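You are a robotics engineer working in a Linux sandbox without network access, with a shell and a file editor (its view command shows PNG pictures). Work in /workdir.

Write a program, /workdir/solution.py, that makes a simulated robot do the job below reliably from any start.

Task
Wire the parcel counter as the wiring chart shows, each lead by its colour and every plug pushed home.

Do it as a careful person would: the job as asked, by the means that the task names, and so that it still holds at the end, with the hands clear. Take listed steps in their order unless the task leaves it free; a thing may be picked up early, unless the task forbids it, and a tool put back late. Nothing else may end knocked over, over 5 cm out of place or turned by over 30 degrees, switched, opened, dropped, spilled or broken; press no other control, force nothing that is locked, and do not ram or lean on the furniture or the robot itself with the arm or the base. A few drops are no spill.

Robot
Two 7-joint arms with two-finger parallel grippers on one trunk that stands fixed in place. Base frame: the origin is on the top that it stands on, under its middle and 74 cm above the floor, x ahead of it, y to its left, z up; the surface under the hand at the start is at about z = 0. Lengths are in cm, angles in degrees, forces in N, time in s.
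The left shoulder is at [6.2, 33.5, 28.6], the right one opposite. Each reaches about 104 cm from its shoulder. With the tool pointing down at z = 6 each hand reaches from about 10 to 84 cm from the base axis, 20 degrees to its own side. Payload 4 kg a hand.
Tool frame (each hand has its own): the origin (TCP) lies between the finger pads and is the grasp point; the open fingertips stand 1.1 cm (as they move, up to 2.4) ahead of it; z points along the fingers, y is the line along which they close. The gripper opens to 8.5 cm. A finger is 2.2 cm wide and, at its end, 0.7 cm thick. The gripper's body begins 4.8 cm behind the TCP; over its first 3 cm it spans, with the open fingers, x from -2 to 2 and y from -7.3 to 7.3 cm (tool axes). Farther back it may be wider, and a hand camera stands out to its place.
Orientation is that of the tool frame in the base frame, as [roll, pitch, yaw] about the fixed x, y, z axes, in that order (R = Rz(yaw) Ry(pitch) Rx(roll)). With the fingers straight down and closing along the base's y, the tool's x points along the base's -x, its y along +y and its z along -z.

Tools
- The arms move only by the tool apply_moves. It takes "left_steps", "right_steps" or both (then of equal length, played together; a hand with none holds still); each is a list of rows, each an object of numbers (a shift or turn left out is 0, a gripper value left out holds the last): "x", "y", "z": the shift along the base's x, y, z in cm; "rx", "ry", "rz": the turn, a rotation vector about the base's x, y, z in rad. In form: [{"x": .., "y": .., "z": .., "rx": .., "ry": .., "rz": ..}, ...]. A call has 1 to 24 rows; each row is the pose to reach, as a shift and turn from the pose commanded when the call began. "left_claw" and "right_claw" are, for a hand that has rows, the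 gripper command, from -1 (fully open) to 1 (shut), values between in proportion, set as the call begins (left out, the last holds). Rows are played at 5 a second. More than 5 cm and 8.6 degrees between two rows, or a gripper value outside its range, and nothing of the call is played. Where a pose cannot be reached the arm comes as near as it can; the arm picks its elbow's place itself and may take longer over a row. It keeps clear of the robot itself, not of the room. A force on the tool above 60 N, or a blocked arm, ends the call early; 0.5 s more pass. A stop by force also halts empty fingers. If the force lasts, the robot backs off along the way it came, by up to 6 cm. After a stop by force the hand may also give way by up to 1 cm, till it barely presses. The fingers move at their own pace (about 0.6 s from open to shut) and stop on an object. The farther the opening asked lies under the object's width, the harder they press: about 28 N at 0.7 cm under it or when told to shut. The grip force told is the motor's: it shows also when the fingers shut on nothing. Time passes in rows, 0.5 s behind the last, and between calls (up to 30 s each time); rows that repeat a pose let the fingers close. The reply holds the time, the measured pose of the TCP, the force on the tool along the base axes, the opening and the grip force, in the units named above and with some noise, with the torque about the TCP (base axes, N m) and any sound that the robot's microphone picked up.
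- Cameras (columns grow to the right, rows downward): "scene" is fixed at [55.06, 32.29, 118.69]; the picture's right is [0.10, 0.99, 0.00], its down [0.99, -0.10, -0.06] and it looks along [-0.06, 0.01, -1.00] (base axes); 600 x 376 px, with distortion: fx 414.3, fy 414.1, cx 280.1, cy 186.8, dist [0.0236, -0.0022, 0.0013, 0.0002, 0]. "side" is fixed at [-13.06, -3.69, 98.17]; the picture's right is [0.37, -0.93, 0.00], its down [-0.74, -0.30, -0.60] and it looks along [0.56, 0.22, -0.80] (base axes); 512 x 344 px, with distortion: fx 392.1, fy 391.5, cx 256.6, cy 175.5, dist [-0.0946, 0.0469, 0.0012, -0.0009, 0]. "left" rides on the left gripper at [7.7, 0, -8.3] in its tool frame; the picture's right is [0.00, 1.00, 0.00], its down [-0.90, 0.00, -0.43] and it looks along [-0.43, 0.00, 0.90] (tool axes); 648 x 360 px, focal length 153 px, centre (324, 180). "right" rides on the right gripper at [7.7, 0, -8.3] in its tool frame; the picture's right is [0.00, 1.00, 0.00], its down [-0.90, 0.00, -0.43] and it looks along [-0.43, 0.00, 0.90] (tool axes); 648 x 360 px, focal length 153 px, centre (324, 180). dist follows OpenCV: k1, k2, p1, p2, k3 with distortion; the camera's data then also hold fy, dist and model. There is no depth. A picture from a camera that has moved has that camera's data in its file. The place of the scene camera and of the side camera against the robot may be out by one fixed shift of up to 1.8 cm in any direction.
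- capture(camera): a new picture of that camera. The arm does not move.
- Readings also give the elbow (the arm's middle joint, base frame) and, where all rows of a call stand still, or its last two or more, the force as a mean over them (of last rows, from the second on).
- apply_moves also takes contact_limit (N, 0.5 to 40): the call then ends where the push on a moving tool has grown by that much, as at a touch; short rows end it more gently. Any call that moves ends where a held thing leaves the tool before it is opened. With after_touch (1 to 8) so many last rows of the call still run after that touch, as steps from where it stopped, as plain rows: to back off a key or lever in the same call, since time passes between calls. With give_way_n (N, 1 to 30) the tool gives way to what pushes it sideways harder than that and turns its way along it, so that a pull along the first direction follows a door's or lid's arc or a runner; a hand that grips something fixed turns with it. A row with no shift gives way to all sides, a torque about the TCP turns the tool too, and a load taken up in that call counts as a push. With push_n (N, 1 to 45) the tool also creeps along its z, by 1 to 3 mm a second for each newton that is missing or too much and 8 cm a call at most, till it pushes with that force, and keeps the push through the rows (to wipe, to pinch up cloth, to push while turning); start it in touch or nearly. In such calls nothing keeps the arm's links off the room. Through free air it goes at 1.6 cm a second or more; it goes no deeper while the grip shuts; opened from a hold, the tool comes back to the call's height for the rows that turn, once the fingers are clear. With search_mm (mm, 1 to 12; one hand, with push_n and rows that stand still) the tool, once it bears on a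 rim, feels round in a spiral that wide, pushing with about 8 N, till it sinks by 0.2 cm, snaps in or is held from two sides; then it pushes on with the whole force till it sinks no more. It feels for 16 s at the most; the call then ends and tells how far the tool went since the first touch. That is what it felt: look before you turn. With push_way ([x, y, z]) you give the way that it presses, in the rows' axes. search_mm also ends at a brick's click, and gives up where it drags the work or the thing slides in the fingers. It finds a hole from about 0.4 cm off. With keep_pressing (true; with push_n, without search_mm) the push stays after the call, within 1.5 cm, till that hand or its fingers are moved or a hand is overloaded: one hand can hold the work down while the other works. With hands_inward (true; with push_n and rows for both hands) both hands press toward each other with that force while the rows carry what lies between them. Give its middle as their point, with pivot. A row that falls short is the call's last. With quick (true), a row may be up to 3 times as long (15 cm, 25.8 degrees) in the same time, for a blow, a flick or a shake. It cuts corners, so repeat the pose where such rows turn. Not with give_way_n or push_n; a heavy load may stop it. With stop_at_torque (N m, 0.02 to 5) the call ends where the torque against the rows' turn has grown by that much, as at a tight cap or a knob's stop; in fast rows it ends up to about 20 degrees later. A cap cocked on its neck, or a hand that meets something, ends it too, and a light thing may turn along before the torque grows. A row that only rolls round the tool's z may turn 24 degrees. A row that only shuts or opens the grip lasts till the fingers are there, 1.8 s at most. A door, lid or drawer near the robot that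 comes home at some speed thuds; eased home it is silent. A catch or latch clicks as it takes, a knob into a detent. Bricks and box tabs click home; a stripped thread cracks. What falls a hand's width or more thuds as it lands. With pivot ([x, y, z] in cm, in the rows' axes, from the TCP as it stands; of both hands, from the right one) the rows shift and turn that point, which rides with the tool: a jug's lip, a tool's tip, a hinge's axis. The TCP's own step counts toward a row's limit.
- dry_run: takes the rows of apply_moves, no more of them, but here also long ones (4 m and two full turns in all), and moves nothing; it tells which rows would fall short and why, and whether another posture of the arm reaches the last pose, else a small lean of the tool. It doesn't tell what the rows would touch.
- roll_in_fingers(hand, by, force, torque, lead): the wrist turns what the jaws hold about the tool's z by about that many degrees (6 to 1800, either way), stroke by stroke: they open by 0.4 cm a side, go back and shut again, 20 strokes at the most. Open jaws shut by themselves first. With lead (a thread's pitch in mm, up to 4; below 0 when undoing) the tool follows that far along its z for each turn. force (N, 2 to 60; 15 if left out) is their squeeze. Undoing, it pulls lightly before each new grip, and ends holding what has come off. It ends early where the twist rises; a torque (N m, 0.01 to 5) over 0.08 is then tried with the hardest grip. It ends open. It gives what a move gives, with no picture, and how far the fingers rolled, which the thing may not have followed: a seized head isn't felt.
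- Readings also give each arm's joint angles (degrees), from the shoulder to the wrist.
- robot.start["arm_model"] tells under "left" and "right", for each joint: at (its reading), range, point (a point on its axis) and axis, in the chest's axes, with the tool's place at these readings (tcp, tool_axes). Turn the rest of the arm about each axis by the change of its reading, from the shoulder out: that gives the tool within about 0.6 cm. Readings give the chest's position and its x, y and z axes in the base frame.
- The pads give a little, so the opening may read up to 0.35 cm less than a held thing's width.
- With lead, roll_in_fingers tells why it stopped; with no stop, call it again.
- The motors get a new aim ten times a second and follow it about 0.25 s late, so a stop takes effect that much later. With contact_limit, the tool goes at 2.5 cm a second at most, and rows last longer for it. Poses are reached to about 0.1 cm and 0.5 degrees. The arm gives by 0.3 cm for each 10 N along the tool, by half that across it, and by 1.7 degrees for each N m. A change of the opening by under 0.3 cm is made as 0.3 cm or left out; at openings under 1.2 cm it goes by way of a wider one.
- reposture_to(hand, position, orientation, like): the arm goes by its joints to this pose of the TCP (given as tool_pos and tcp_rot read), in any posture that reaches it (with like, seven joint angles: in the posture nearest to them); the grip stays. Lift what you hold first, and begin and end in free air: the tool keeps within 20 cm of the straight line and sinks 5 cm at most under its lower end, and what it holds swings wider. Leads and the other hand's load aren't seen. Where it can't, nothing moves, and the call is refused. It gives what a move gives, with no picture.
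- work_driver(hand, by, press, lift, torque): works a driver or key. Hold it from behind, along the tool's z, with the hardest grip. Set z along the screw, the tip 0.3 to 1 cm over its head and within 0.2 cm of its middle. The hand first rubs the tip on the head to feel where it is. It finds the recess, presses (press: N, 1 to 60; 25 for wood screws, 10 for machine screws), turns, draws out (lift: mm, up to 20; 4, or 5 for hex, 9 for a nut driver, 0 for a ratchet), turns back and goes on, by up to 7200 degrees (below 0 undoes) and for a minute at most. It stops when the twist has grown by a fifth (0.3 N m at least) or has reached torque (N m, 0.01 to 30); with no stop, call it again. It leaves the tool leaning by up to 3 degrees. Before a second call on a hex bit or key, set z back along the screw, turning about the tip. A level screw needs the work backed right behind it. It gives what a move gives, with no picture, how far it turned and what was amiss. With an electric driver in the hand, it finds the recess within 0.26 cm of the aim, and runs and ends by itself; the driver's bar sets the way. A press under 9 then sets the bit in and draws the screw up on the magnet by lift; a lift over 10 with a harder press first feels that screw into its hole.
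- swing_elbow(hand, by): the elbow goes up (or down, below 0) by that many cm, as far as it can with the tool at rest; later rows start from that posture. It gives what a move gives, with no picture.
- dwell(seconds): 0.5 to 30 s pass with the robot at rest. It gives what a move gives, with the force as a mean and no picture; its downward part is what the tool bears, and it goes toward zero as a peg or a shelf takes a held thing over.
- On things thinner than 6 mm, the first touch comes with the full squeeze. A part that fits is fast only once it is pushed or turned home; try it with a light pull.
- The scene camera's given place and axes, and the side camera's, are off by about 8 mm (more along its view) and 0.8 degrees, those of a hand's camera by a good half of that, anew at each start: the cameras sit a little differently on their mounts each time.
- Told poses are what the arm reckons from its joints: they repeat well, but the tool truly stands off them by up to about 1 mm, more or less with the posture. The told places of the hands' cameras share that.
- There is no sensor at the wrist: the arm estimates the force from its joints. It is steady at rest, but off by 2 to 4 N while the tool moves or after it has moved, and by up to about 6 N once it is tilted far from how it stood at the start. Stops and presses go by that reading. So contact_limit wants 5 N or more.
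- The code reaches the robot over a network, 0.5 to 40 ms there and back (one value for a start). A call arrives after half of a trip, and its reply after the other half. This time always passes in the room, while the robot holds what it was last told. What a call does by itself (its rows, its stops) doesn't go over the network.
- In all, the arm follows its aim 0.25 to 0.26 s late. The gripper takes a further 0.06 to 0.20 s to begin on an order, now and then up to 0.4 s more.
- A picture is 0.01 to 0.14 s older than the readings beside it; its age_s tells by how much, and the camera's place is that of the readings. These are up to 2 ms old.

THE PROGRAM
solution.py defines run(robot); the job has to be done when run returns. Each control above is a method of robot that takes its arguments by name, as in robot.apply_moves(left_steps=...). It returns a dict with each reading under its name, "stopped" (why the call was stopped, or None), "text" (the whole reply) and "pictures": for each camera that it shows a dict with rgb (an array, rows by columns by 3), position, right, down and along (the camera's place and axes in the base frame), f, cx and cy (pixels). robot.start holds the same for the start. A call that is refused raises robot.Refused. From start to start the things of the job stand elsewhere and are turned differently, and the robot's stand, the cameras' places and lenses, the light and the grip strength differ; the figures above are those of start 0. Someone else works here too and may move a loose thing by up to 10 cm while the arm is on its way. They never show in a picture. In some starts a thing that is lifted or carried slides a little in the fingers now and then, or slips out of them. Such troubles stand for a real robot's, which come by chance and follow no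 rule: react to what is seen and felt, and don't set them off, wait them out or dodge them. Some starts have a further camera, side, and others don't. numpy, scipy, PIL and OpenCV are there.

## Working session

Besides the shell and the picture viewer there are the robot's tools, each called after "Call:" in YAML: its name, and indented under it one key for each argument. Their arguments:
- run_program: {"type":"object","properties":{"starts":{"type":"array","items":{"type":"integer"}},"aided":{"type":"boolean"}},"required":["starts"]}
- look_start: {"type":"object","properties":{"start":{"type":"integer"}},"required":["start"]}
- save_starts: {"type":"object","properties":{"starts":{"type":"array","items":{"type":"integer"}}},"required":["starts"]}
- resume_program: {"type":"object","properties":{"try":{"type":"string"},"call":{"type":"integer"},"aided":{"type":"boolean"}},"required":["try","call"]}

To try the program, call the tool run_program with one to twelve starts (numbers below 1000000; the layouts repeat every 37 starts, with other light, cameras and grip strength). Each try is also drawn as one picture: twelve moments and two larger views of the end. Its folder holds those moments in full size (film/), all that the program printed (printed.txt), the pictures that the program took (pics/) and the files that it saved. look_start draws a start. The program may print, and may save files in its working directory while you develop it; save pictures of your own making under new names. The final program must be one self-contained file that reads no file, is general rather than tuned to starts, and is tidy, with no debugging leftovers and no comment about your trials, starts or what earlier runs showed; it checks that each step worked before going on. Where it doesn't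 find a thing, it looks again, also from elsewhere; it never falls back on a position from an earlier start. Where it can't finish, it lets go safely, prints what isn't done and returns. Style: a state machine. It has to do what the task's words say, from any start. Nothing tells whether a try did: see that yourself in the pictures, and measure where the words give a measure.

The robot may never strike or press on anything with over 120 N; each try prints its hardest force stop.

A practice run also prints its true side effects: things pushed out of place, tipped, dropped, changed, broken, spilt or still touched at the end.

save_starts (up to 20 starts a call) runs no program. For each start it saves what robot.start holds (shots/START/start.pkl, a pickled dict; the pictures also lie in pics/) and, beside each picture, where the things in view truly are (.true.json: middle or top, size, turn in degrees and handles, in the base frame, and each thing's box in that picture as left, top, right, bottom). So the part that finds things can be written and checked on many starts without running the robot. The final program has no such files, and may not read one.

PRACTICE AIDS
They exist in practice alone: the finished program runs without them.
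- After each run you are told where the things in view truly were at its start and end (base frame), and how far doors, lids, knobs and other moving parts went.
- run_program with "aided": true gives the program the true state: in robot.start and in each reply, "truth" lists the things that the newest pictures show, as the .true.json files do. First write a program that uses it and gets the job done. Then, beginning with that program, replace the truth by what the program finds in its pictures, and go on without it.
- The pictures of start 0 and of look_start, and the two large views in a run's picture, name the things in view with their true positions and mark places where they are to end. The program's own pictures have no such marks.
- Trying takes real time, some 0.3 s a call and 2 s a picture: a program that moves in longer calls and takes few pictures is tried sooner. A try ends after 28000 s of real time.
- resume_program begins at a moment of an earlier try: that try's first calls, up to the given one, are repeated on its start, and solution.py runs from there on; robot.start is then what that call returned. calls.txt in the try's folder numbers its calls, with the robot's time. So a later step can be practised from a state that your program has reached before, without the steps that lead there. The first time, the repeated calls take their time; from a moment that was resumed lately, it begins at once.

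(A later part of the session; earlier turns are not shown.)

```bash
        found.append((np.exp(score.max()), heading, grid.reshape(-1, 3)[score.argmax()]))
    best, heading, place = max(found, key=lambda entry: entry[0])
    rival = max(score for score, other, _ in found if abs((other - heading + 180) % 360 - 180) > 25)
    return level(*place, heading) if best > max(0.5, 1.15 * rival) else None


def matched_sight_lines(views, y):
    """Spots of the desk and the devices' tops found in two views: [(i, j, lines in i, lines in j)]."""
    cell, patch, matches = 0.1, (21, 21), []
    for height, near, far in ((0.3, -30, 0), (5.7, -2, 14)):
        grid = lattice(np.arange(near, far, cell), np.arange(y - 32, y + 32, cell), height)
        images, masks = [], []
        for view in views:
            seen = (view.rectify(view.unhidden(1.2), grid) > 0.99).astype(np.float32)
            light = view.rectify(np.log(view.rgb.mean(2) + 8), grid)
            around = cv2.GaussianBlur(light * seen, (0, 0), 5) / (cv2.GaussianBlur(seen, (0, 0), 5) + 1e-3)
            detail = (cv2.GaussianBlur(light, (0, 0), 1) - around) * seen
            images.append(np.clip(128 + 150 * detail, 0, 255).astype(np.uint8))
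            masks.append(cv2.erode(seen.astype(np.uint8), np.ones((25, 25)), borderValue=0))
        for i in range(1, len(views)):
            spots = cv2.goodFeaturesToTrack(images[i], 120, 0.03, 10, mask=masks[i], blockSize=11)
            for j in range(0 if spots is None else i):
                twins, tracked, _ = cv2.calcOpticalFlowPyrLK(images[i], images[j], spots, None,
                                                             winSize=patch, maxLevel=2)
                usable = (tracked[:, 0] > 0) & (values_at(masks[j], twins[:, 0]) > 0)
                pairs = [(a, b) for a, b in zip(spots[usable, 0].tolist(), twins[usable, 0].tolist())
                         if cv2.matchTemplate(cv2.getRectSubPix(images[i], patch, a),
                                              cv2.getRectSubPix(images[j], patch, b),
                                              cv2.TM_CCOEFF_NORMED)[0, 0] > 0.9]
                if pairs:
                    points = grid[0, 0] + cell * np.array(pairs) @ [[0, 1, 0], [1, 0, 0]]
                    matches.append((i, j, views[i].sight_lines(points[:, 0]), views[j].sight_lines(points[:, 1])))
    return matches


def mount_error(views, y):
    """The shift and turn of a hand's camera that makes its views agree; None if they tell too little."""
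    matches = matched_sight_lines(views, y)
    if not matches:
        return None

    def misses(numbers):
        cameras = [view.camera * small_pose(numbers) for view in views]
        parts = []
        for i, j, lines_i, lines_j in matches:
            a, b = lines_i @ cameras[i].R.T, lines_j @ cameras[j].R.T
            base = cameras[j].p - cameras[i].p
            across_a, across_b = np.cross(base, a), np.cross(base, b)
            parts.append((across_a * b).sum(1) / np.sqrt((across_a ** 2 + across_b ** 2).sum(1) + 1e-6))
        return views[0].focal[0] * np.concatenate(parts)

    numbers = np.zeros(6)
    for tolerance in (3, 1, 0.3):
        numbers = least_squares(misses, numbers, loss="cauchy", f_scale=tolerance,
                                x_scale=[1, 1, 1, 0.03, 0.03, 0.03]).x
    agreeing = np.abs(misses(numbers)) < 0.7
    sound = agreeing.sum() > 120 and agreeing.mean() > 0.6 and np.linalg.norm(numbers[:3]) < 2.5
    return small_pose(numbers) if sound else None


class SocketMatch:
    """How much the devices' front looks like one socket, in one view, around its expected place."""
    CELL = 0.05

    def __init__(self, view, socket, reach):
        self.view, self.socket = view, socket
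        width, height = socket.kind.hole
        half_y, half_z = round((width / 2 + 0.35) / self.CELL), round((height / 2 + 0.3) / self.CELL)
        y, z = np.mgrid[-half_y:half_y + 1, -half_z:half_z + 1] * self.CELL
        outside = (np.hypot(y, z) - width / 2 if socket.kind.round
                   else np.maximum(abs(y) - width / 2, abs(z) - height / 2))
        pattern = -1 / (1 + np.exp(outside / 0.04))
        if socket.rimmed:
            pattern = 0.45 * pattern + np.exp(-0.5 * ((outside - 0.06) / 0.075) ** 2)
        self.cells = round(reach / self.CELL)
        grid = seat_of(socket).p + self.CELL * lattice(0, np.arange(-self.cells - half_y, self.cells + half_y + 1),
                                                       np.arange(-self.cells - half_z, self.cells + half_z + 1))
        front = view.rectify(np.sqrt(view.rgb.mean(2)), grid)
        seen = view.rectify(view.unhidden(), grid)[half_y:-half_y, half_z:-half_z]
        self.scores = cv2.matchTemplate(front, pattern.astype(np.float32), cv2.TM_CCOEFF_NORMED) * seen

    def at(self, points):
        """The score of the socket being at each of these points."""
        eye = self.view.camera.p
        on_front = eye + (points - eye) * (eye[0] / (eye[0] - points[..., :1]))
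        cells = (on_front - seat_of(self.socket).p) / self.CELL + self.cells
        return values_at(self.scores, cells[..., :0:-1])

    def best_near(self, point, reach):
        """The best matching point that lies beside, over or under this one, and its score."""
        span = np.arange(-reach, reach, 0.02)
        points = point + lattice(0, span, span).reshape(-1, 3)
        scores = self.at(points)
        close = np.linalg.norm(points - points[scores.argmax()], axis=1) < 0.25
        weights = close * np.maximum(scores - 0.85 * scores.max(), 1e-9)
        return weights @ points / weights.sum(), scores.max()


def counter_error(views):
    """The counter's true pose in the frame of its rough one, from its sockets; None if too few show."""
    matches = [SocketMatch(view, socket, 6) for view in views for socket in SOCKETS
               if abs(view.camera.p[1] - socket.y) < 14]
    middle = np.array([0, np.mean([match.socket.y for match in matches]), 0])
    shifts = lattice(np.arange(-3.5, 3.5, 0.07), np.arange(-3.5, 3.5, 0.07), 0).reshape(-1, 3)

    def placed(numbers):
        return level(*(middle + numbers[:3]), numbers[3]) * Pose(-middle)

    def best_at(heading):
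        frame = placed(np.array([0, 0, 0, heading]))
        total = sum(match.at(frame.apply(seat_of(match.socket).p) + shifts) for match in matches)
        return total.max(), np.append(shifts[total.argmax()], heading)

    numbers = max(map(best_at, np.arange(-6, 6, 0.2)), key=lambda entry: entry[0])[1]
    sightings = []
    for match in matches:
        point, score = match.best_near(placed(numbers).apply(seat_of(match.socket).p), 0.35)
        if score > 0.55:
            sightings.append((match.view, match.socket, match.view.project(point)))
    if len({socket for _, socket, _ in sightings}) < 5:
        return None

    def misses(guess):
        frame = placed(guess)
        return np.append([view.project(frame.apply(seat_of(socket).p)) - pixel
                          for view, socket, pixel in sightings], 3 * guess[2])

    fit = least_squares(misses, numbers, loss="soft_l1", f_scale=0.4)
    return placed(fit.x * (1, 1, 0, 1)) if np.median(np.abs(fit.fun)) < 0.7 else None


def chart_colours(view):
    """The lead colour of each socket, read off the chart's row of plugs; None if it can't be read."""
    colours = list(LEAD_TINTS)
    grid = lattice(30, np.arange(40, -40, -0.1), np.arange(5, 50, 0.2))
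    shares = np.array([view.rectify(view.share(colour), grid).T for colour in colours])
    readings = Counter()
    for line in np.moveaxis(shares, 1, 0):
        edges = np.flatnonzero(np.diff(line.max(0) > 0.45, prepend=False, append=False))
        marks = tuple(colours[(line[:, a:b] ** 2).sum(1).argmax()]
                      for a, b in zip(edges[::2], edges[1::2]) if b - a > 3)
        leads = Counter((colour, socket.kind) for colour, socket in zip(marks, SOCKETS))
        if len(marks) == len(SOCKETS) and len(set(marks)) == len(leads) and set(leads.values()) == {2}:
            readings[marks] += 1
    if not readings or max(readings.values()) < 3:
        return None
    return dict(zip(SOCKETS, max(readings, key=readings.get)))


# ---------------------------------------------------------------- finding plugs

Plug = namedtuple("Plug", "colour kind pose fit")

# How far a plug may be from its guessed pose: along its own axes (cm) and about them (rad).
ON_DESK = (1, 1, 0.003, 0.003, 0.003, 0.5)
IN_HAND = (0.5, 0.1, 0.5, 0.003, 0.1, 0.003)
IN_SOCKET = (0.5, 0.2, 0.01, 0.003, 0.01, 0.05)


def body_corners(kind):
    """Points whose convex hull is a plug's body."""
    if kind.round:
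        around = np.linspace(0, 2 * np.pi, 24, endpoint=False)
        rings = ((0, 0.41), (-0.15, 0.5), (0.2 - BODY_LENGTH, 0.5), (-BODY_LENGTH, 0.39))
        return np.array([(x, kind.width * r * np.cos(a), kind.width * r * np.sin(a))
                         for x, r in rings for a in around])
    half = np.array([BODY_LENGTH, kind.width, kind.height]) / 2
    return np.array([(half - bevel) * signs for signs in product((1, -1), repeat=3)
                     for bevel in 0.07 * (1 - np.eye(3))]) - (half[0], 0, 0)


def outline(view, kind, pose):
    """Points on a plug body's outline (in its frame), off its boot, with their normals in the picture."""
    corners = body_corners(kind)
    pixels = view.project(pose.apply(corners))
    hull = cv2.convexHull(pixels.astype(np.float32), returnPoints=False)[:, 0]
    points, normals = [], []
    for a, b in zip(hull, np.roll(hull, -1)):
        side = pixels[b] - pixels[a]
        count = min(round(np.linalg.norm(side)), 60)
        for part in (np.arange(count) + 0.5) / max(count, 1):
            points.append(corners[a] + part * (corners[b] - corners[a]))
            normals.append((side[1], -side[0]) / np.linalg.norm(side))
    points, normals = np.reshape(points, (-1, 3)), np.reshape(normals, (-1, 2))
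    boot = pose.apply(lattice(-BODY_LENGTH - np.linspace(0, 1.4, 12), 0, 0))
    scale = view.focal[0] / max((boot[0] - view.camera.p) @ view.camera.R[:, 2], 1)
    to_boot = np.linalg.norm(view.project(pose.apply(points))[:, None] - view.project(boot), axis=2).min(1)
    keep = to_boot > 0.36 * scale + 1.5
    return points[keep], normals[keep]


def colour_edges(view, colour, pixels, normals, reach, exact):
    """Where the colour ends along each normal, and whether it ends within reach at all."""
    along = np.arange(-reach, reach + 0.01, 0.25)
    lines = pixels[:, None] + along[:, None] * normals[:, None]
    cover = values_at(view.share(colour), lines)
    if exact:
        ends_here = (cover[:, :4].mean(1) > 0.5) & (cover[:, -4:].mean(1) < 0.5)
        hues = np.stack([values_at(view.rgb[..., channel], lines) for channel in range(3)], -1)
        hues -= hues.mean(-1, keepdims=True)
        hues -= hues[:, -4:].mean(1, keepdims=True)
        inside = hues[:, :4].mean(1, keepdims=True)
        cover = ends_here[:, None] * (hues * inside).sum(-1) / ((inside ** 2).sum(-1) + 1e-6)
    falls = (cover[:, :-1] >= 0.5) & (cover[:, 1:] < 0.5)
    index = np.where(falls, np.abs(along[:-1]), np.inf).argmin(1)
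    before, after = (cover[np.arange(len(index)), index + step] for step in (0, 1))
    offsets = along[index] + 0.25 * (before - 0.5) / np.maximum(before - after, 1e-6)
    shaded_rim = 0.2
    return pixels + (offsets[:, None] + shaded_rim) * normals, falls.any(1)


def fit_plug(view, colour, kind, guess, freedom):
    """The plug near the guessed pose whose outline fits the picture; its fit is the share that does."""
    middle = Pose((-BODY_LENGTH / 2, 0, 0))
    numbers, fit = np.zeros(6), 0.0

    def posed(values):
        return guess * middle * small_pose(values) * middle.inverse()

    for reach, exact in ((7, False), (4, False), (2.5, True), (2.5, True)):
        points, normals = outline(view, kind, posed(numbers))
        edges, found = colour_edges(view, colour, view.project(posed(numbers).apply(points)), normals, reach, exact)
        if found.sum() < 8:
            return Plug(colour, kind, guess, 0.0)

        def misses(values):
            miss = ((view.project(posed(values).apply(points)) - edges) * normals).sum(1)[found] * 6 / reach
            return np.append(np.sign(miss) * np.sqrt(np.log1p(miss ** 2)), values / freedom)

        result = least_squares(misses, numbers, x_scale=np.minimum(freedom, 0.2), ftol=1e-4)
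        numbers, fit = result.x, (np.abs(result.fun[:-6]) < 1.2).sum() / len(found)
    return Plug(colour, kind, posed(numbers), fit)


def plug_lying_at(view, colour, kind, place):
    """The plug that lies on the desk about this place, whichever way it points."""
    share = view.share(colour)
    middle = np.array([BODY_LENGTH / 2, 0, 0])
    core = 0.8 * (body_corners(kind)[::4 if kind.round else 3] + middle)
    places = lattice(*(value + np.arange(-0.9, 1, 0.3) for value in place[:2]), kind.height / 2).reshape(-1, 3)
    headings = np.arange(0, 180, 7.5)
    soft = cv2.GaussianBlur(share, (0, 0), 1.2)
    filled = np.array([values_at(soft, view.project(places[:, None] + level(0, 0, 0, heading).apply(core))).mean(1)
                       for heading in headings])
    turn, spot = np.unravel_index(filled.argmax(), filled.shape)
    plug = fit_plug(view, colour, kind, level(*places[spot], headings[turn]) * Pose(-middle), ON_DESK)
    beyond = lattice(np.linspace(0.3, 1.3, 8), (-0.12, 0.12), 0)
    metal = view.share("plain") - share
    ends = (plug.pose, plug.pose * level(-BODY_LENGTH, 0, 0, 180))
    nose_end = max(ends, key=lambda end: values_at(metal, view.project(end.apply(beyond))).mean())
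    return fit_plug(view, colour, kind, nose_end, ON_DESK)


def loose_plugs(view, colour, kind, filled_sockets):
    """The plugs of this colour that lie on the desk, the best fitting first."""
    cell = 0.15
    share = view.share(colour) * view.unhidden()
    for socket in filled_sockets:
        box = seat_of(socket).apply(lattice((2, -3.4), (-1.1, 1.1), (-0.9, 0.9)).reshape(-1, 3))
        cv2.fillConvexPoly(share, cv2.convexHull(np.clip(view.project(box), -999, 1999).astype(np.int32)), 0)
    x, y, height = view.camera.p
    grid = lattice(np.arange(x - 20, 0, cell), y + np.arange(-1.3, 1.3, cell / height) * height, kind.height / 2)
    solid = cv2.GaussianBlur((view.rectify(share, grid) > 0.5).astype(np.float32), (0, 0), 0.55 / cell)
    plugs = []
    for _ in range(6):
        if solid.max() < 0.6:
            break
        place = grid.reshape(-1, 3)[solid.argmax()]
        solid[np.linalg.norm(grid - place, axis=2) < 1.7] = 0
        plug = plug_lying_at(view, colour, kind, place)
        if plug.fit > 0.5 and all(np.linalg.norm(centre_of(plug) - centre_of(other)) > 1.2 for other in plugs):
            plugs.append(plug)
    return sorted(plugs, key=lambda plug: -plug.fit)


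def centre_of(plug):
    return plug.pose.apply((-BODY_LENGTH / 2, 0, 0))


def cable_height_beside(views, plug, along):
    """The height of the highest cable where the fingers would come down beside a plug; 0 if none."""
    heights = np.arange(0.2, 3.5, 0.3)
    sides = plug.kind.width / 2 + np.arange(0.35, 1.3, 0.1)
    flat = level(*plug.pose.p[:2], 0, plug.pose.heading)
    cells = flat.apply(lattice(along + np.arange(-1.2, 1.21, 0.1), np.append(sides, -sides), heights))
    taken = np.all([values_at(view.any_lead(), view.project(cells)) > 0.42 for view in views], 0)
    counts = taken.sum((0, 1))
    return heights[counts >= 0.6 * counts.max()].mean() if counts.max() > 5 else 0.0


E
cat > src/3_arm.py <<'E'
# ---------------------------------------------------------------- the arms

Plan = namedtuple("Plan", "ease option approach postures")
EASY = 0.6            # a plan with this much room to every limit is taken without looking further
WRIST = (0, 0, -31)   # the middle of the wrist, in the tool's frame
TRUNK = np.linspace((0, 0, 5), (-18, 0, 80), 12)    # the post between the arms, in the base frame

# Corners of the nearly shut gripper and of its camera, in the tool's frame.
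HAND = np.vstack([lattice((-x, x), (-y, y), z).reshape(-1, 3) for x, y, z in (
    (1.1, 2.1, 2.4), (1.1, 2.7, 0), (1.4, 3.2, -2), (2, 4.6, -4), (2, 6, -6), (2.6, 6.5, -8), (3.8, 4, -10))]
    + [lattice((6, 10), (-2.3, 2.3), (-7.5, -10)).reshape(-1, 3)])


def hand_is_clear(pose):
    """Whether the hand keeps off the devices at this pose."""
    x, y, z = pose.apply(HAND).T
    return not any(np.any((y > y0 - 2) & (y < y1 + 2) & ((x > -0.15) & (z < top + 0.8) | (x > 4) & (z < 19)))
                   for _, top, _, _, y0, y1 in DEVICES)


def route(start, goal):
    """Waypoints from one pose to another that pass over the leads and keep off the devices."""
    shift, rotation = start.way_to(goal)
    near = np.linalg.norm(shift[:2]) < 4 and np.linalg.norm(rotation) < 0.6
    for height in (0, 9, 15, 23)[0 if near else 1:]:
        way = [start.raised_to(height), goal.raised_to(height), goal]
        if all(map(hand_is_clear, steps_along(way[:2], 2))):
            break
    return [pose for pose, before in zip(way[:2], (start, goal)) if pose.p[2] > before.p[2] + 0.3] + [goal]


class Arm:
    """One arm with its gripper and camera: what it reads, where it can go, and moving it there."""

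    def __init__(self, cell, side):
        self.cell, self.side = cell, side
        self.model = {key: np.array(value, float) for key, value in cell.robot.start["arm_model"][side].items()}
        self.mount = CAMERA_MOUNT
        self.calibrated = False

    # readings

    def read(self, name):
        return np.array(self.cell.readings[f"{self.side}_{name}"], float)

    @property
    def pose(self):
        return self.cell.counter.inverse() * Pose(self.read("tool_pos"), turned("xyz", self.read("tcp_rot")))

    @property
    def gap(self):
        return float(self.read("finger_gap"))

    @property
    def posture(self):
        return self.read("joint angles")[None]

    @property
    def shoulder(self):
        return self.forward(self.posture)[0][0, 1]

    @property
    def other(self):
        return next(arm for arm in self.cell.arms if arm is not self)

    def look(self):
        picture = self.cell.robot.capture(camera=self.side)["pictures"][self.side]
        tool = Pose(self.pose.p, self.cell.counter.R.T @ told_camera(picture).R @ CAMERA_MOUNT.R.T)
        return View(picture, tool * self.mount, tool, self.gap)

    # kinematics, for many postures at once

    def forward(self, postures):
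        """Points on the joints' axes with the TCP as the last, the joints' axes and the tool's axes."""
        start = self.cell.robot.start
        chest = self.cell.counter.inverse() * Pose(start["chest position"], np.transpose(start["chest axes"]))
        axes_now, origin = np.tile(chest.R, (len(postures), 1, 1)), chest.p
        points, axes = [], []
        turns = np.radians(postures - self.model["at"]).T
        for point, axis, turn in zip(self.model["point"], self.model["axis"], turns):
            points.append(axes_now @ point + origin)
            axes.append(axes_now @ axis)
            axes_now = axes_now @ Rotation.from_rotvec(np.outer(turn, axis)).as_matrix()
            origin = points[-1] - axes_now @ point
        points.append(axes_now @ self.model["tcp"] + origin)
        return np.stack(points, 1), np.stack(axes, 1), axes_now @ self.model["tool_axes"].T

    def solve(self, postures, pose, rounds):
        """The postures that the least joint motion leads to at this pose, and whether they reach it."""
        for _ in range(rounds):
            points, axes, tool_axes = self.forward(postures)
            effect = np.concatenate([np.cross(axes, points[:, -1:] - points[:, :-1]) / 30, axes], 2)
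            turn = Rotation.from_matrix(pose.R @ tool_axes.transpose(0, 2, 1)).as_rotvec()
            miss = np.hstack([(pose.p - points[:, -1]) / 30, turn])
            normal = effect.transpose(0, 2, 1) @ effect + 1e-4 * np.eye(6)
            change = np.degrees(effect @ np.linalg.solve(normal, miss[..., None]))[..., 0]
            postures = postures + change / np.maximum(np.abs(change).max(1, keepdims=True) / 25, 1)
        return postures, np.linalg.norm(miss, axis=1) < 0.01

    def limbs(self, postures):
        """Points along the upper arm, the forearm and the hand."""
        joints = self.forward(postures)[0][:, [1, 3, 5, 7]]
        return np.concatenate([joints[:, :-1] + part * np.diff(joints, axis=1) for part in (0.25, 0.5, 0.75, 1)], 1)

    def ease(self, postures, obstacles):
        """How much room each posture has to its nearest limit: 0 is none, 1 is ample."""
        low, high = self.model["range"].T
        limbs = self.limbs(postures)
        x, y, z = np.moveaxis(limbs, 2, 0)
        side_wall = max(abs(self.shoulder[1]) + 3, 52)
        rooms = [(np.minimum(postures - low, high - postures) / (20, 15, 20, 6, 20, 10, 20)).min(1),
                 (postures[:, 3] - 8) / 20,                         # a nearly straight elbow
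                 0.5 + np.abs(postures[:, 5]) / 30,                 # a nearly straight wrist
                 (z[:, -3] - 22) / 15,                              # a low elbow
                 (side_wall - np.abs(y).max(1)) / 4,
                 (side_wall - 4 - np.abs(y[:, -1])) / 4,            # the hand is wider than the arm
                 (np.where(z > 46, 29, 18) - x).min(1) / 4,         # the chart and the wall behind it
                 (np.linalg.norm(limbs[:, :, None] - obstacles, axis=3).min((1, 2)) - 8) / 4]
        return np.minimum(np.min(rooms, 0), 1)

    def obstacles(self):
        """Points on the trunk and the other arm."""
        return np.vstack([self.cell.counter.inverse().apply(TRUNK), self.other.limbs(self.other.posture)[0]])

    def follow(self, postures, poses):
        """The postures after going through these poses, and the least ease on the way."""
        obstacles = self.obstacles()
        first = self.ease(postures, obstacles)
        least = np.ones(len(postures))
        for count, pose in enumerate(steps_along(poses, 5, 10)):
            postures, reached = self.solve(postures, pose, 3)
            ease = np.where(reached, self.ease(postures, obstacles), -9)
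            getting_out = (ease > first) & (count < 3)
            least = np.where(getting_out, least, np.minimum(least, ease))
            if least.max() <= 0:
                break
        return postures, np.minimum(least, ease)

    # planning

    def within_reach(self, poses):
        shoulder = self.shoulder
        return all(24 < np.linalg.norm(pose.apply(WRIST) - shoulder) < 73.2 for pose in poses)

    def free_air_near(self, pose):
        """A high, upright pose near this one, at which the arm can change its posture."""
        shoulder = self.shoulder[:2]
        out = np.array([min(pose.p[0], -6), pose.p[1]]) - shoulder
        out *= np.clip(np.linalg.norm(out), 30, 55) / np.linalg.norm(out)
        return tool_at(*(shoulder + out), 28, pose.heading)

    def plan_straight(self, option, poses):
        way = route(self.pose, poses[0])
        return Plan(self.follow(self.posture, [self.pose] + way + poses[1:])[1][0], option, way, ())

    def plan_with_new_posture(self, option, poses):
        here, there = self.free_air_near(self.pose), self.free_air_near(poses[0])
        start = self.follow(self.posture, [self.pose] + route(self.pose, here))[0]
        start = np.clip(self.solve(start, here, 10)[0], *self.model["range"].T)
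        seeds = np.random.default_rng(0).uniform(*self.model["range"].T, (400, 7))
        postures, reached = self.solve(seeds, there, 30)
        obstacles = self.obstacles()
        postures = (postures + 180) % 360 - 180
        postures = postures[reached & (self.ease(postures, obstacles) > 0.3)]
        way = route(there, poses[0])
        if not len(postures):
            return Plan(-1, option, way, ())
        eases = self.follow(postures, [there] + way + poses[1:])[1]
        for part in np.linspace(0.1, 1, 19):
            passing = start + part * (postures - start)
            height = self.forward(passing)[0][:, -1, 2]
            eases = np.min([eases, 2 * self.ease(passing, obstacles), (height - 20) / 3], 0)
        elbow_height = self.forward(postures)[0][:, 3, 2]
        best = np.argmax(eases + elbow_height / 100 - np.abs(postures - start).sum(1) / 3000)
        return Plan(eases[best], option, way, (here, postures[best]))

    def plan(self, options):
        """A plan for the first of these lists of poses that the arm follows easily, or the easiest."""
        usable = [(index, poses) for index, poses in enumerate(options) if self.within_reach(poses)]
        plans = []
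        for planner, count in ((self.plan_straight, 16), (self.plan_with_new_posture, 5)):
            for index, poses in usable[:count]:
                plans.append(planner(index, poses))
                if plans[-1].ease >= EASY:
                    return plans[-1]
        best = max(plans, key=lambda plan: plan.ease - 0.15 * bool(plan.postures), default=None)
        return best if best and best.ease > 0.05 else None

    # moving

    def begin(self, plan, gap=None):
        """Go to the first pose of the planned option."""
        if plan.postures:
            here, goal = plan.postures
            self.move(*route(self.pose, here))
            start = self.posture[0]
            for posture in np.linspace(start, goal, int(np.abs(goal - start).max() / 60) + 2)[1:]:
                points, _, tool_axes = self.forward(posture[None])
                pose = self.cell.counter * Pose(points[0, -1], tool_axes[0])
                self.cell.call("reposture_to", hand=self.side, position=pose.p.tolist(), like=posture.tolist(),
                               orientation=Rotation.from_matrix(pose.R).as_euler("xyz", degrees=True).tolist())
                self.cell.expect_no_stop()
        self.move(*plan.approach, gap=gap, rest=1)

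    def visit(self, poses, gap=None):
        """Go to the first of these poses that the arm can take; tells whether there was one."""
        plan = self.plan([[pose] for pose in poses])
        if plan:
            self.begin(plan, gap)
        return bool(plan)

    def play(self, steps, gap=None, **options):
        """One call with these poses as its rows."""
        here, to_base = self.pose, self.cell.counter.R
        rows = [dict(zip(("x", "y", "z", "rx", "ry", "rz"), (np.array(here.way_to(step)) @ to_base.T).ravel().tolist()))
                for step in steps]
        if gap is not None:
            options[f"{self.side}_claw"] = float(np.clip(1 - 2 * gap / FULL_GAP, -1, 1))
        return self.cell.call("apply_moves", **{f"{self.side}_steps": rows}, **options)

    def move(self, *poses, gap=None, stride=4.0, rest=0, **options):
        """Go through these poses in free air."""
        steps = steps_along((self.pose,) + poses, stride) + [poses[-1]] * rest
        for first in range(0, len(steps), 20):
            self.play(steps[first:first + 20], gap, **options)
            self.cell.expect_no_stop()
        shift, rotation = self.pose.way_to(poses[-1])
        if np.linalg.norm(shift) > 1 or np.linalg.norm(rotation) > 0.1:
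            raise Trouble(f"the {self.side} arm fell short of its goal")

    def settle(self, pose):
        """Take out what the last move left between the tool and this pose."""
        for _ in range(2):
            shift, rotation = self.pose.way_to(pose)
            if np.linalg.norm(shift) > 0.04 or np.linalg.norm(rotation) > 0.005:
                self.move(pose, rest=1)

    def set_gap(self, gap):
        self.play([self.pose] * 4, gap)

    def park(self):
        """Take the hand up and out to its own side, if it is over the work."""
        x, y, _ = self.pose.p
        if x > 22 or abs(y) > 55:
            return
        shoulder = self.shoulder
        outward = np.sign(shoulder[1] - self.other.shoulder[1])
        wrist_turn = self.pose.heading - np.degrees(np.arctan2(y - shoulder[1], x - shoulder[0]))
        self.visit([tool_at(*level(*shoulder, outward * swing).apply((29, 0, 0))[:2], 42, outward * swing + wrist_turn)
                    for swing in (45, 30, 15, 0, -15, -30)])


class Cell:
    """The robot, its latest readings and where the counter stands in its base frame."""

    def __init__(self, robot):
        self.robot = robot
        self.readings = robot.start
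        self.counter = Pose()
        self.arms = [Arm(self, "left"), Arm(self, "right")]

    def call(self, name, **arguments):
        try:
            self.readings = getattr(self.robot, name)(**arguments)
        except self.robot.Refused as refusal:
            raise Trouble(f"{name} was refused: {refusal}") from refusal
        return self.readings

    def expect_no_stop(self):
        if self.readings["stopped"]:
            raise Trouble(self.readings["stopped"])

    def heard_snap(self):
        return any(line.startswith("heard") and ("snap" in line or "click" in line)
                   for line in self.readings["text"].splitlines())


E
cat > src/4_job.py <<'E'
# ---------------------------------------------------------------- handling a plug

def grip_pose(plug, along=GRIP_AT, tilt=8.0, roll=0.0, floor=0.2):
    """The tool's pose with the pads' middle so far along the plug and their lowest corner at floor."""
    tool = tool_at(0, 0, 0, plug.pose.heading, tilt, roll)
    tips = tool.apply(lattice((-PAD_HALF, PAD_HALF), np.array((-1, 1)) * (plug.kind.width / 2 + 0.9), FINGERTIP))
    height = floor - tips[..., 2].min()
    aim = plug.pose.apply((along, 0, 0))
    ahead = (aim[2] - height) / tool.R[2, 2]
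    return tool.moved(*(aim - ahead * tool.R[:, 2]))


def carry_path(start, goal, turn_side):
    """The poses of a plug from where it lies to over its goal; a half turn goes by turn_side."""
    heading = (start.heading - 45 * turn_side + 180) % 360 - 180 + 45 * turn_side
    lifted = start.raised_to(CARRY_HEIGHT)
    drawn_back = lifted.moved(x=min(-6 - lifted.p[0], 0))
    above = goal.moved(x=min(-4 - goal.p[0], 0)).raised_to(CARRY_HEIGHT)
    halfway = level(*(drawn_back.p + above.p) / 2, (heading + goal.heading) / 2)
    return [lifted, drawn_back, halfway.moved(x=-abs(heading) / 45), above]


def cable_course(end, other_end):
    """Roughly how a lead's cable runs, seen from above, with its plugs at these poses."""
    t = np.linspace(0, 1, 80)[:, None]
    for bulge in range(2, 40, 2):
        a, b = (pose.apply(lattice(-BODY_LENGTH - BOOT_LENGTH - np.array([0, bulge]), 0, 0))[:, :2]
                for pose in (end, other_end))
        course = (1 - t) ** 3 * a[0] + 3 * t * (1 - t) ** 2 * a[1] + 3 * t ** 2 * (1 - t) * b[1] + t ** 3 * b[0]
        if np.linalg.norm(np.diff(course, axis=0), axis=1).sum() > CABLE_LENGTH:
            break
    return np.vstack([end.p[:2], course])


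def calibration_poses(y, size):
    """Poses that show one part of the desk with the wrist turned about each of its axes."""
    return [tool_at(x, y + size * aside, z, *(size * np.array(angles))) for x, aside, z, *angles in (
        (-6, 0, 18, 0, 0, 0), (-8, 8, 18, -40, 0, 0), (-6, 3, 21, -10, 0, 22), (-3, 0, 19, 0, 28, 0),
        (-6, -3, 21, 10, 0, -22), (-8, -8, 18, 40, 0, 0), (-12, 0, 18, 0, -15, 0), (-7, 5, 24, 25, 10, 0),
        (-7, -5, 15, -25, 10, 0))]


# ---------------------------------------------------------------- the job

Task = namedtuple("Task", "plug socket view")
TRIES_PER_SOCKET = 10
MOST_TROUBLES = 40


class Job:
    """The state machine: each state is a method that returns the next state, or None at the end."""

    def __init__(self, robot):
        self.cell = Cell(robot)
        self.arm = self.cell.arms[0]
        self.surveyed = False
        self.wiring = {}            # socket: the colour that the chart gives it
        self.filled = set()         # sockets whose plug is home
        self.audited = set()        # of those, the ones seen home since a lead was last handled
        self.tries = Counter()      # by socket or by the name of a step
        self.task = None
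        self.grip = None            # the tool's pose for taking the task's plug
        self.path = []              # the plug's poses from there on
        self.after_grip = None      # the state that follows a good grip
        self.hold = None            # the held plug's pose in the tool's frame
        self.first_seen = None      # and how that pose looked when it was known best
        self.seat = None            # the plug's pose when home, as seen from close by

    def run(self):
        state = self.locate_counter
        while state:
            try:
                state = state()
            except Trouble as trouble:
                print(f"{state.__name__}: {trouble}")
                self.tries["trouble"] += 1
                given_up = self.tries["trouble"] > MOST_TROUBLES
                state = None if state == self.finish else self.finish if given_up else self.recover
        missing = [socket.name for socket in SOCKETS if socket not in self.filled]
        print("Not done, no plug is home in: " + ", ".join(missing) if missing else "Every plug is home.")

    def attempt(self, step):
        """Count an attempt at a step; tells how many came before."""
        self.tries[step] += 1
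        return self.tries[step] - 1

    def mate_of(self, socket):
        """The socket at the other end of the same lead."""
        return next(other for other in SOCKETS if other != socket and self.wiring[other] == self.wiring[socket])

    def arm_for(self, *ys):
        """The arm that best reaches these places along the row."""
        def strain(arm):
            x, y, _ = arm.shoulder
            behind_the_row = 100 * (x > -15)
            return max(np.hypot(x + 8, y - place) for place in ys) + behind_the_row - 6 * (arm is self.arm)
        return min(self.cell.arms, key=strain)

    def use(self, arm):
        """Work with this arm from now on; tells whether its camera is calibrated."""
        if arm is not self.arm:
            self.arm.park()
            self.arm = arm
        return arm.calibrated

    def next_step(self):
        if not self.arm.calibrated:
            return self.calibrate_camera
        if not self.surveyed:
            return self.survey_sockets
        if not self.wiring:
            return self.read_chart
        return self.choose_plug

    # getting to know the place

    def locate_counter(self):
        pictures = list(self.cell.robot.start["pictures"].values())
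        for turn in (40, -80, 0):
            counter = find_counter([View(picture, told_camera(picture)) for picture in pictures])
            if counter:
                self.cell.counter = counter
                self.arm = self.arm_for(SOCKETS[-1].y)
                self.arm.other.park()
                return self.next_step
            for arm in self.cell.arms:
                arm.move(tool_at(*arm.pose.raised_to(42).p, arm.pose.heading + turn), rest=1)
            pictures += [self.cell.robot.capture(camera=name)["pictures"][name] for name in ("scene", "left", "right")]
        print("The counter was not found.")
        return None

    def calibrate_camera(self):
        """Find how this hand's camera truly sits, from views of the desk with the wrist turned."""
        attempt = self.attempt(("calibrate", self.arm.side))
        x, y, _ = self.arm.shoulder
        places = sorted(range(-24, 25, 6), key=lambda place: abs(np.hypot(x + 6, y - place) - 46) + abs(place) / 9)
        choices = [(place, size) for size in (1, 0.7) for place in places[attempt:attempt + 3]]
        plan = self.arm.plan([calibration_poses(*choice) for choice in choices])
        if attempt > 3 or not plan:
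            print(f"The {self.arm.side} camera could not be calibrated.")
            return self.finish
        self.arm.begin(plan, FULL_GAP)
        views = []
        for pose in calibration_poses(*choices[plan.option]):
            self.arm.move(pose, rest=2)
            views.append(self.arm.look())
        error = mount_error(views, choices[plan.option][0])
        if error:
            self.arm.mount, self.arm.calibrated = self.arm.mount * error, True
        return self.next_step

    def survey_sockets(self):
        """Look along the devices' fronts and fix the counter's pose by its sockets."""
        attempt = self.attempt("survey")
        views = []
        for y in np.arange(-26, 27, 10.4) + 2.5 * attempt:
            poses = [tool_at(-7, y, 9 + attempt, 0, tilt) for tilt in (28, 18, 8)]
            if np.linalg.norm((poses[0].p - self.arm.shoulder)[:2]) < 68 and self.arm.visit(poses, FULL_GAP):
                views.append(self.arm.look())
        error = counter_error(views) if views else None
        if error:
            self.cell.counter, self.surveyed = self.cell.counter * error, True
        elif attempt >= 2:
            print("The sockets were not found.")
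            return self.finish
        return self.next_step

    def read_chart(self):
        own_side = np.sign(self.arm.shoulder[1])
        for x, y, z in ((9, 4, 36), (12, 0, 32), (6, 10, 32), (12, -4, 38)):
            if self.arm.visit([tool_at(x, own_side * y, z, 0, tilt) for tilt in (45, 35)], FULL_GAP):
                self.wiring = chart_colours(self.arm.look())
                if self.wiring:
                    return self.next_step
        print("The chart could not be read.")
        return self.finish

    # picking a plug

    def choose_plug(self):
        """Look over the desk and pick the plug that is best taken next."""
        wanted = [socket for socket in SOCKETS if socket not in self.filled and self.tries[socket] < TRIES_PER_SOCKET]
        if not wanted:
            return self.audit
        y = min(wanted[-1].y + 10, np.mean([wanted[-1].y, self.mate_of(wanted[-1]).y]) + 6)
        if not self.use(self.arm_for(y)):
            return self.next_step
        for count, (x, aside, z) in enumerate(((-8, 0, 19), (-8, 14, 19), (-8, -14, 19), (-16, 0, 28), (-5, 0, 14))):
            poses = [tool_at(x, np.clip(y + aside, -28, 28) * part, z, 0, tilt)
                     for part in (1, 0.7, 0.4) for tilt in (0, 15)]
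            if self.arm.visit(poses, 3):
                tasks = self.rank_tasks(self.arm.look(), wanted, whole_leads=count < 3)
                if tasks:
                    self.task = tasks[0]
                    ready = self.use(self.arm_for(self.task.plug.pose.p[1], self.task.socket.y))
                    return self.inspect_plug if ready else self.next_step
        print(f"No loose {self.wiring[wanted[-1]]} plug was found for {wanted[-1].name}.")
        self.tries[wanted[-1]] += TRIES_PER_SOCKET // 2
        self.task = Task(None, wanted[-1], None)
        return self.check_socket

    def rank_tasks(self, view, wanted, whole_leads):
        """The loose plugs in view with their sockets; first those that lie free and will bury no other."""
        leads = {}
        for colour in dict.fromkeys(self.wiring[socket] for socket in wanted):
            free = [socket for socket in SOCKETS if self.wiring[socket] == colour and socket not in self.filled]
            leads[colour] = (loose_plugs(view, colour, free[0].kind, self.filled)[:len(free)], free)
        ranked = []
        for colour, (plugs, free) in leads.items():
            if len(plugs) == 2:
                leftward = sum(plug.pose.R[:, 1] for plug in plugs) + (0, 1, 0)
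                plugs.sort(key=lambda plug: -centre_of(plug) @ leftward)
            elif plugs and len(free) == 2:
                free = [] if whole_leads else sorted(free, key=lambda socket: abs(socket.y - plugs[0].pose.p[1]))
            others = [plug for name, (group, _) in leads.items() if name != colour for plug in group]
            for plug, socket in zip(plugs, free):
                far_end = next((twin.pose for twin in plugs if twin is not plug), seat_of(self.mate_of(socket)))
                course = cable_course(seat_of(socket), far_end)
                buried = sum(ramp(np.linalg.norm(course - centre_of(other)[:2], axis=1).min(), 4.5, 1.5)
                             for other in others)
                crowded = cable_height_beside([view], plug, GRIP_AT) > 0
                cost = (3 * buried + crowded + self.tries[socket] + abs(plug.pose.p[1] - socket.y) / 8
                        + (socket.y - wanted[-1].y) / 15)
                if socket in wanted:
                    ranked.append((cost, Task(plug, socket, view)))
        return [task for _, task in sorted(ranked, key=lambda entry: entry[0])]

    def inspect_plug(self):
        """Look at the chosen plug from close by."""
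        plug, socket, _ = self.task
        self.attempt(socket)
        x, y, _ = centre_of(plug)
        poses = [tool_at(min(x, -4), y, z, heading, tilt, roll) for heading in (plug.pose.heading, 0)
                 for roll in (0, 15, -15, 30, -30) for tilt in (0, 15, 30) for z in (8, 13)]
        if not self.arm.visit([pose for pose in poses if hand_is_clear(pose)], plug.kind.width + 0.9):
            raise Trouble(f"the {plug.colour} plug is out of reach")
        view = self.arm.look()
        found = [seen for seen in loose_plugs(view, plug.colour, plug.kind, self.filled)
                 if np.linalg.norm(centre_of(seen) - centre_of(plug)) < 1.5]
        if not found:
            print(f"The {plug.colour} plug is no longer where it was seen.")
            return self.choose_plug
        views = [self.task.view, view]
        self.task = Task(found[0], socket, view)
        return self.plan_grip(views)

    def plan_grip(self, views):
        """Find a grip that takes the plug to its socket, or else one that takes it to a better place."""
        plug, socket, _ = self.task
        turn_side = np.sign(socket.y - self.mate_of(socket).y)
        cables = {along: cable_height_beside(views, plug, along) for along in (GRIP_AT, -2.4, -0.6, -3.1, 0.3)}
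        if cables[GRIP_AT] and self.tries[socket] == 1:
            return self.choose_plug
        seat = seat_of(socket)
        front = seat.moved(x=-plug.kind.nose - STAND_OFF)
        ways = []
        if cables[GRIP_AT] < 0.8:
            floor = 0.45 if cables[GRIP_AT] else 0.2
            grips = [grip_pose(plug, GRIP_AT, tilt, 0, floor) for tilt in (8, 16, 0, 24, 30, 36)]
            ways.append((grips, carry_path(plug.pose, front, turn_side) + [front, seat], self.carry_plug))
        spot = self.free_spot(views[0])
        grips = [grip_pose(plug, along, tilt, roll, 0.45 if cables[along] else 0.2)
                 for along in sorted(cables, key=lambda along: round(cables[along] + 0.3))
                 for roll in (0, 10, -10, 18, -18, 26, -26) for tilt in (0, 15, -15, 30, -30)]
        ways.append((grips, carry_path(plug.pose, spot, turn_side) + [spot], self.shift_plug))
        for grips, path, state in ways:
            chains = [[grip.moved(z=4), grip] + [pose * plug.pose.inverse() * grip for pose in path] for grip in grips]
            chains = [chain for chain in chains if all(map(hand_is_clear, chain))]
            plan = self.arm.plan(chains)
            if plan:
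                self.grip, self.path, self.after_grip = chains[plan.option][1], path, state
                self.arm.begin(plan)
                return self.grip_plug
        raise Trouble(f"no grip was found for the {plug.colour} plug")

    def free_spot(self, view):
        """A pose on bare desk, near the task's socket and easy to reach, at which to lay its plug."""
        plug, socket, _ = self.task
        cell = 0.25
        grid = lattice(np.arange(-26, -2, cell), socket.y + np.arange(-18, 18, cell), 0.5)
        taken = (view.rectify(cv2.dilate(view.any_lead(), None), grid) > 0.4) | (view.rectify(view.unhidden(), grid) < 1)
        taken &= np.linalg.norm(grid - centre_of(plug), axis=2) > 2
        room = cell * cv2.distanceTransform(np.pad(~taken, 1).astype(np.uint8), cv2.DIST_L2, 5)[1:-1, 1:-1]
        reach = np.linalg.norm((grid - self.arm.shoulder)[..., :2], axis=2)
        tether = np.linalg.norm(grid - seat_of(self.mate_of(socket)).p, axis=2)
        merit = (np.minimum(room, 3.5) - np.linalg.norm(grid - (-9, socket.y, 0), axis=2) / 10
                 - np.maximum(reach - 68, 0) - np.maximum(27 - reach, 0) - np.maximum(tether - 27, 0)
                 - np.maximum(grid[..., 0] + 7, 0))
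        x, y, _ = grid.reshape(-1, 3)[merit.argmax()]
        return level(x + BODY_LENGTH / 2, y, plug.kind.height / 2)

    def grip_plug(self):
        plug = self.task.plug
        self.audited.clear()
        self.arm.settle(self.grip.moved(z=4))
        self.arm.move(self.grip, stride=0.5, contact_limit=9)
        self.arm.settle(self.grip)
        self.arm.set_gap(0)
        self.hold = self.arm.pose.inverse() * plug.pose
        self.hold = Pose(self.hold.p * (1, 0, 1), turned("y", np.degrees(np.arctan2(-self.hold.R[2, 0], self.hold.R[0, 0]))))
        view = self.arm.look()
        seen = fit_plug(view, plug.colour, plug.kind, view.tool * self.hold, IN_HAND)
        self.first_seen = view.tool.inverse() * seen.pose
        if self.arm.gap < 0.9:
            raise Trouble(f"the fingers missed the {plug.colour} plug")
        if self.after_grip != self.shift_plug and (abs(self.arm.gap - plug.kind.width) > 0.12 or seen.fit < 0.5):
            raise Trouble(f"the {plug.colour} plug sits badly in the fingers (opening {self.arm.gap} cm)")
        return self.after_grip

    def take_along(self, poses, stride=2.0, **options):
        """Move the held plug through these poses of its own."""
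        self.arm.move(*[pose * self.hold.inverse() for pose in poses], stride=stride, **options)
        if self.arm.gap < 0.9:
            raise Trouble("the plug slipped out of the fingers")

    def shift_plug(self):
        """Lay the held plug where it can be gripped properly."""
        self.arm.move(self.arm.pose.moved(z=2), stride=1)
        self.take_along(self.path[1:-1])
        return self.lay_down

    def lay_down(self):
        """Lower the held plug to the desk and let it go."""
        tool = self.arm.pose
        lowest = min(tool.apply(HAND)[:, 2].min(), (tool * self.hold).apply(body_corners(self.task.plug.kind))[:, 2].min())
        self.arm.play(steps_along([tool, tool.moved(z=0.15 - lowest)], 0.6)[:24], contact_limit=6)
        self.let_go()
        return self.next_step

    def let_go(self):
        self.arm.set_gap(self.task.socket.kind.width + 1.0)
        self.hold = None
        self.arm.move(self.arm.pose.moved(z=2), self.arm.pose.moved(z=5.5), stride=1.5, rest=1)

    # plugging it in

    def carry_plug(self):
        self.take_along(self.path[:-1], rest=1)
        self.tries["push"] = 0
        return self.aim_plug

    def aim_plug(self):
        """See how the plug now sits in the fingers and where exactly the socket is."""
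        plug, socket, _ = self.task
        view = self.arm.look()
        seen = fit_plug(view, plug.colour, plug.kind, view.tool * self.first_seen, IN_HAND)
        slide = (view.tool * self.first_seen).inverse() * seen.pose
        sideways = (view.tool.inverse() * seen.pose).p[1]
        if seen.fit < 0.5:
            return self.withdraw_plug
        if np.linalg.norm(slide.apply((-1.4, 0, 0)) - (-1.4, 0, 0)) > 0.12:
            self.hold, self.first_seen = self.hold * slide, self.first_seen * slide
        point, score = SocketMatch(view, socket, 0.8).best_near(seat_of(socket).p, 0.5)
        self.seat = seat_of(socket)
        if score > 0.5:
            self.seat = self.seat.moved(y=point[1] - socket.y)
            self.hold = self.hold.moved(y=sideways - self.hold.p[1])
        return self.push_plug

    def push_plug(self):
        """Push straight in; if that has failed, let the tool feel for the socket."""
        attempt = self.attempt("push")
        home = self.seat * self.hold.inverse()
        before = home.moved(x=-self.task.plug.kind.nose - 0.3)
        self.arm.move(before, stride=0.6, rest=1)
        self.arm.settle(before)
        if attempt == 0:
            self.arm.play(steps_along([before, home.moved(x=1.2)], 0.125), contact_limit=PUSH_FORCE)
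        else:
            self.arm.play([self.arm.pose] * 4, push_n=PUSH_FORCE, search_mm=4,
                          push_way=self.cell.counter.R[:, 0].tolist())
        if self.cell.heard_snap():
            return self.release_plug
        print(f"No snap at {self.task.socket.name}.")
        self.take_along([self.seat.moved(x=-self.task.plug.kind.nose - STAND_OFF)], 0.5, rest=1)
        return self.aim_plug if attempt == 0 else self.withdraw_plug

    def withdraw_plug(self):
        """Take a plug that would not go in back to the desk, to grip it afresh."""
        self.path = carry_path(self.arm.pose * self.hold, self.free_spot(self.task.view), 0)
        return self.shift_plug

    def release_plug(self):
        self.let_go()
        return self.check_socket

    def seated_plug(self, view, socket):
        return fit_plug(view, self.wiring[socket], socket.kind, seat_of(socket), IN_SOCKET)

    def check_socket(self):
        """See whether the task's socket has its plug, and whether that is home."""
        socket = self.task.socket
        self.filled.discard(socket)
        for x, z in ((-2.5, 10.5), (-4, 9), (-2, 13)):
            poses = [tool_at(x - tilt / 20, socket.y, z, 0, tilt) for tilt in (8, 20, 36)]
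            close = x == -2.5 and np.linalg.norm(self.arm.pose.p - poses[0].p) < 2
            if close or self.arm.visit(poses, socket.kind.width + 1.0):
                plug = self.seated_plug(self.arm.look(), socket)
                if plug.fit > 0.5 and plug.pose.p[0] > -0.25:
                    self.filled.add(socket)
                    self.audited.add(socket)
                    return self.next_step
        print(f"The plug of {socket.name} is not home.")
        return self.next_step

    def audit(self):
        """With all leads laid, see once more that each plug is still home."""
        unseen = [socket for socket in SOCKETS if socket in self.filled - self.audited]
        if not unseen:
            return self.finish
        self.task = Task(None, unseen[0], None)
        return self.check_socket if self.use(self.arm_for(unseen[0].y)) else self.next_step

    # ending, well or not

    def recover(self):
        """After trouble: put down what is held, get clear and go on."""
        if self.hold and self.arm.gap > 0.9:
            return self.lay_down
        if self.task:
            self.let_go()
        return self.next_step

    def finish(self):
        if self.hold:
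            self.lay_down()
        self.arm.visit([self.arm.free_air_near(self.arm.pose)])
        return None


def run(robot):
    Job(robot).run()
E
cat > src/9_dev.py <<'E'


# ---- development recorder
import pickle as _pk, time as _tm, traceback as _tb, sys as _sys, io as _io
class _Rec:
    def __init__(s, robot):
        s._r=robot; s.start=robot.start; s.Refused=robot.Refused; s.log=[]; s.job=None; s.state=None
    def __getattr__(s, name):
        def f(**k):
            e=dict(name=name,args=k,state=s.state); s.log.append(e)
            j=s.job
            e['job']=dict(side=j.arm.side,counter=(j.cell.counter.p,j.cell.counter.R),mount=(j.arm.mount.p,j.arm.mount.R),
                hold=j.hold and (j.hold.p,j.hold.R),socket=j.task and SOCKETS.index(j.task.socket),filled=[SOCKETS.index(x) for x in j.filled],
                plug=j.task and j.task.plug and (j.task.plug.pose.p,j.task.plug.pose.R),seat=j.seat and j.seat.p)
            try: r=getattr(s._r,name)(**k)
            except s.Refused as x: e['refused']=str(x); raise
            e['reply']={a:b for a,b in r.items() if a!='pictures'}
            e['reply']['pictures']={c:{a:b for a,b in p.items() if a!='rgb'} for c,p in r['pictures'].items()}
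            return r
        return f
def run(robot):
    rec=_Rec(robot); job=Job(rec); rec.job=job; t0=_tm.time(); notes=[]
    def note(*a): notes.append('[%d] '%len(rec.log)+' '.join(map(str,a)))
    globals()['print']=note
    import functools
    for n in [n for n,f in vars(Job).items() if callable(f) and f.__code__.co_argcount==1 and n not in('run','__init__')]:
        def wrap(f,n=n):
            @functools.wraps(f)
            def g():
                old=rec.state; rec.state=n
                try: return f()
                finally: rec.state=old
            return g
        setattr(job,n,wrap(getattr(job,n)))
    try: job.run()
    except Exception: note(_tb.format_exc()[-900:])
    finally:
        st={a:b for a,b in robot.start.items() if a!='pictures'}
        st['pictures']={c:{a:b for a,b in p.items() if a!='rgb'} for c,p in robot.start['pictures'].items()}
        _pk.dump(dict(start=st,log=rec.log,notes=notes),open('log.pkl','wb'))
        _sys.stdout.write('%d notes; %s (%.0f s real)\n'%(len(notes),notes[-1][-300:],_tm.time()-t0))
E
cat > mk.sh <<'E'
#!/bin/sh
# usage: mk.sh [final]
cd /workdir; cat src/1_base.py src/2_vision.py src/3_arm.py src/4_job.py > core.py
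if [ "$1" = final ]; then cp core.py solution.py; else cat core.py src/9_dev.py > solution.py; fi
python3 -c "import ast;ast.parse(open('/workdir/solution.py').read())"
E
chmod +x mk.sh; ./mk.sh; cat > t7.py <<'E'
from core import *
import pickle,time
np.set_printoptions(precision=2,suppress=True,linewidth=170)
for s in (0,1,5,6,18,23):
    S=pickle.load(open(f'runs/004_start{s}/shots_left.pkl','rb'));d=pickle.load(open(f'shots/{s}/start.pkl','rb'))
    C=find_counter([View(p,told_camera(p)) for p in d['pictures'].values()]);mount=CAMERA_MOUNT
    def V(tag):
        out=[]
        for x in S:
            if x['tag']==tag:
                t=C.inverse()*Pose(x['read']['left_tool_pos'],told_camera(x['pic']).R@CAMERA_MOUNT.R.T);out.append(View(x['pic'],t*mount,t,x['read']['left_finger_gap']))
        return out
    t0=time.time();e=mount_error(V('cal'),30 if s==5 else 0);mount=mount*e;t1=time.time()
    ce=counter_error(V('sock'));C=C*ce;t2=time.time()
    w=chart_colours(V('chart')[0]);print(s,e.p,C.p,C.heading,w and ''.join(c[0] for c in w.values()),t1-t0,t2-t1)
    v=V('over')[0];out=[];t0=time.time()
    for col,kind in dict(yellow=DATA,red=POWER,green=DATA,blue=LAN,orange=LAN).items():
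        for p in loose_plugs(v,col,kind,[]):
            q=C*p.pose;c=q.apply((kind.nose-(3.6+kind.nose)/2,0,0));t=min([t for t in S[0]['truth'] if t['name']==col+' plug'],key=lambda t:np.linalg.norm(c-t['centre']))
            out.append('%s %.2f %.2f %.0f'%(col[0],p.fit,np.linalg.norm(c-t['centre']),(q.heading-t['yaw']-90+180)%360-180))
    print('   ',' | '.join(out),time.time()-t0)
E
python3 t7.py
```

```text
/dev/vda        252G  1.8G   80G   3% /
0 [-0.27  0.4   0.83] [54.88 24.46  0.  ] -44.73733014066662 yrgyrgbboo 1.1255652904510498 2.2755727767944336
    y 0.65 0.32 169 | o 0.94 0.07 -5 0.3787546157836914
1 [-0.12  0.36  0.36] [58.28 27.94  0.  ] -45.037360576840136 yrgyrgbboo 1.0187058448791504 2.1307051181793213
    y 0.94 0.47 -170 | y 0.89 0.53 -165 0.43395566940307617
5 [0.57 0.12 0.54] [ 41.6  -18.99   0.  ] 0.048111166313104387 yrgyrgbboo 1.1080141067504883 1.1143722534179688
    b 0.58 0.54 111 0.3242027759552002
6 [-0.23  0.15 -0.01] [54.79 24.38  0.  ] -45.049605921960506 yrgyrgbboo 0.954765796661377 1.9369542598724365
     0.4034690856933594
18 [-0.38  0.07  0.06] [44.16 13.77  0.  ] -44.91668141328831 yrgyrgbboo 0.867485761642456 1.8945529460906982
     0.24713134765625
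23 [-0.28  0.01 -0.2 ] [61.86 31.52  0.  ] -44.91207398591474 yrgyrgbboo 0.8101916313171387 1.8579022884368896
    y 0.97 0.20 4 0.2967720031738281
```

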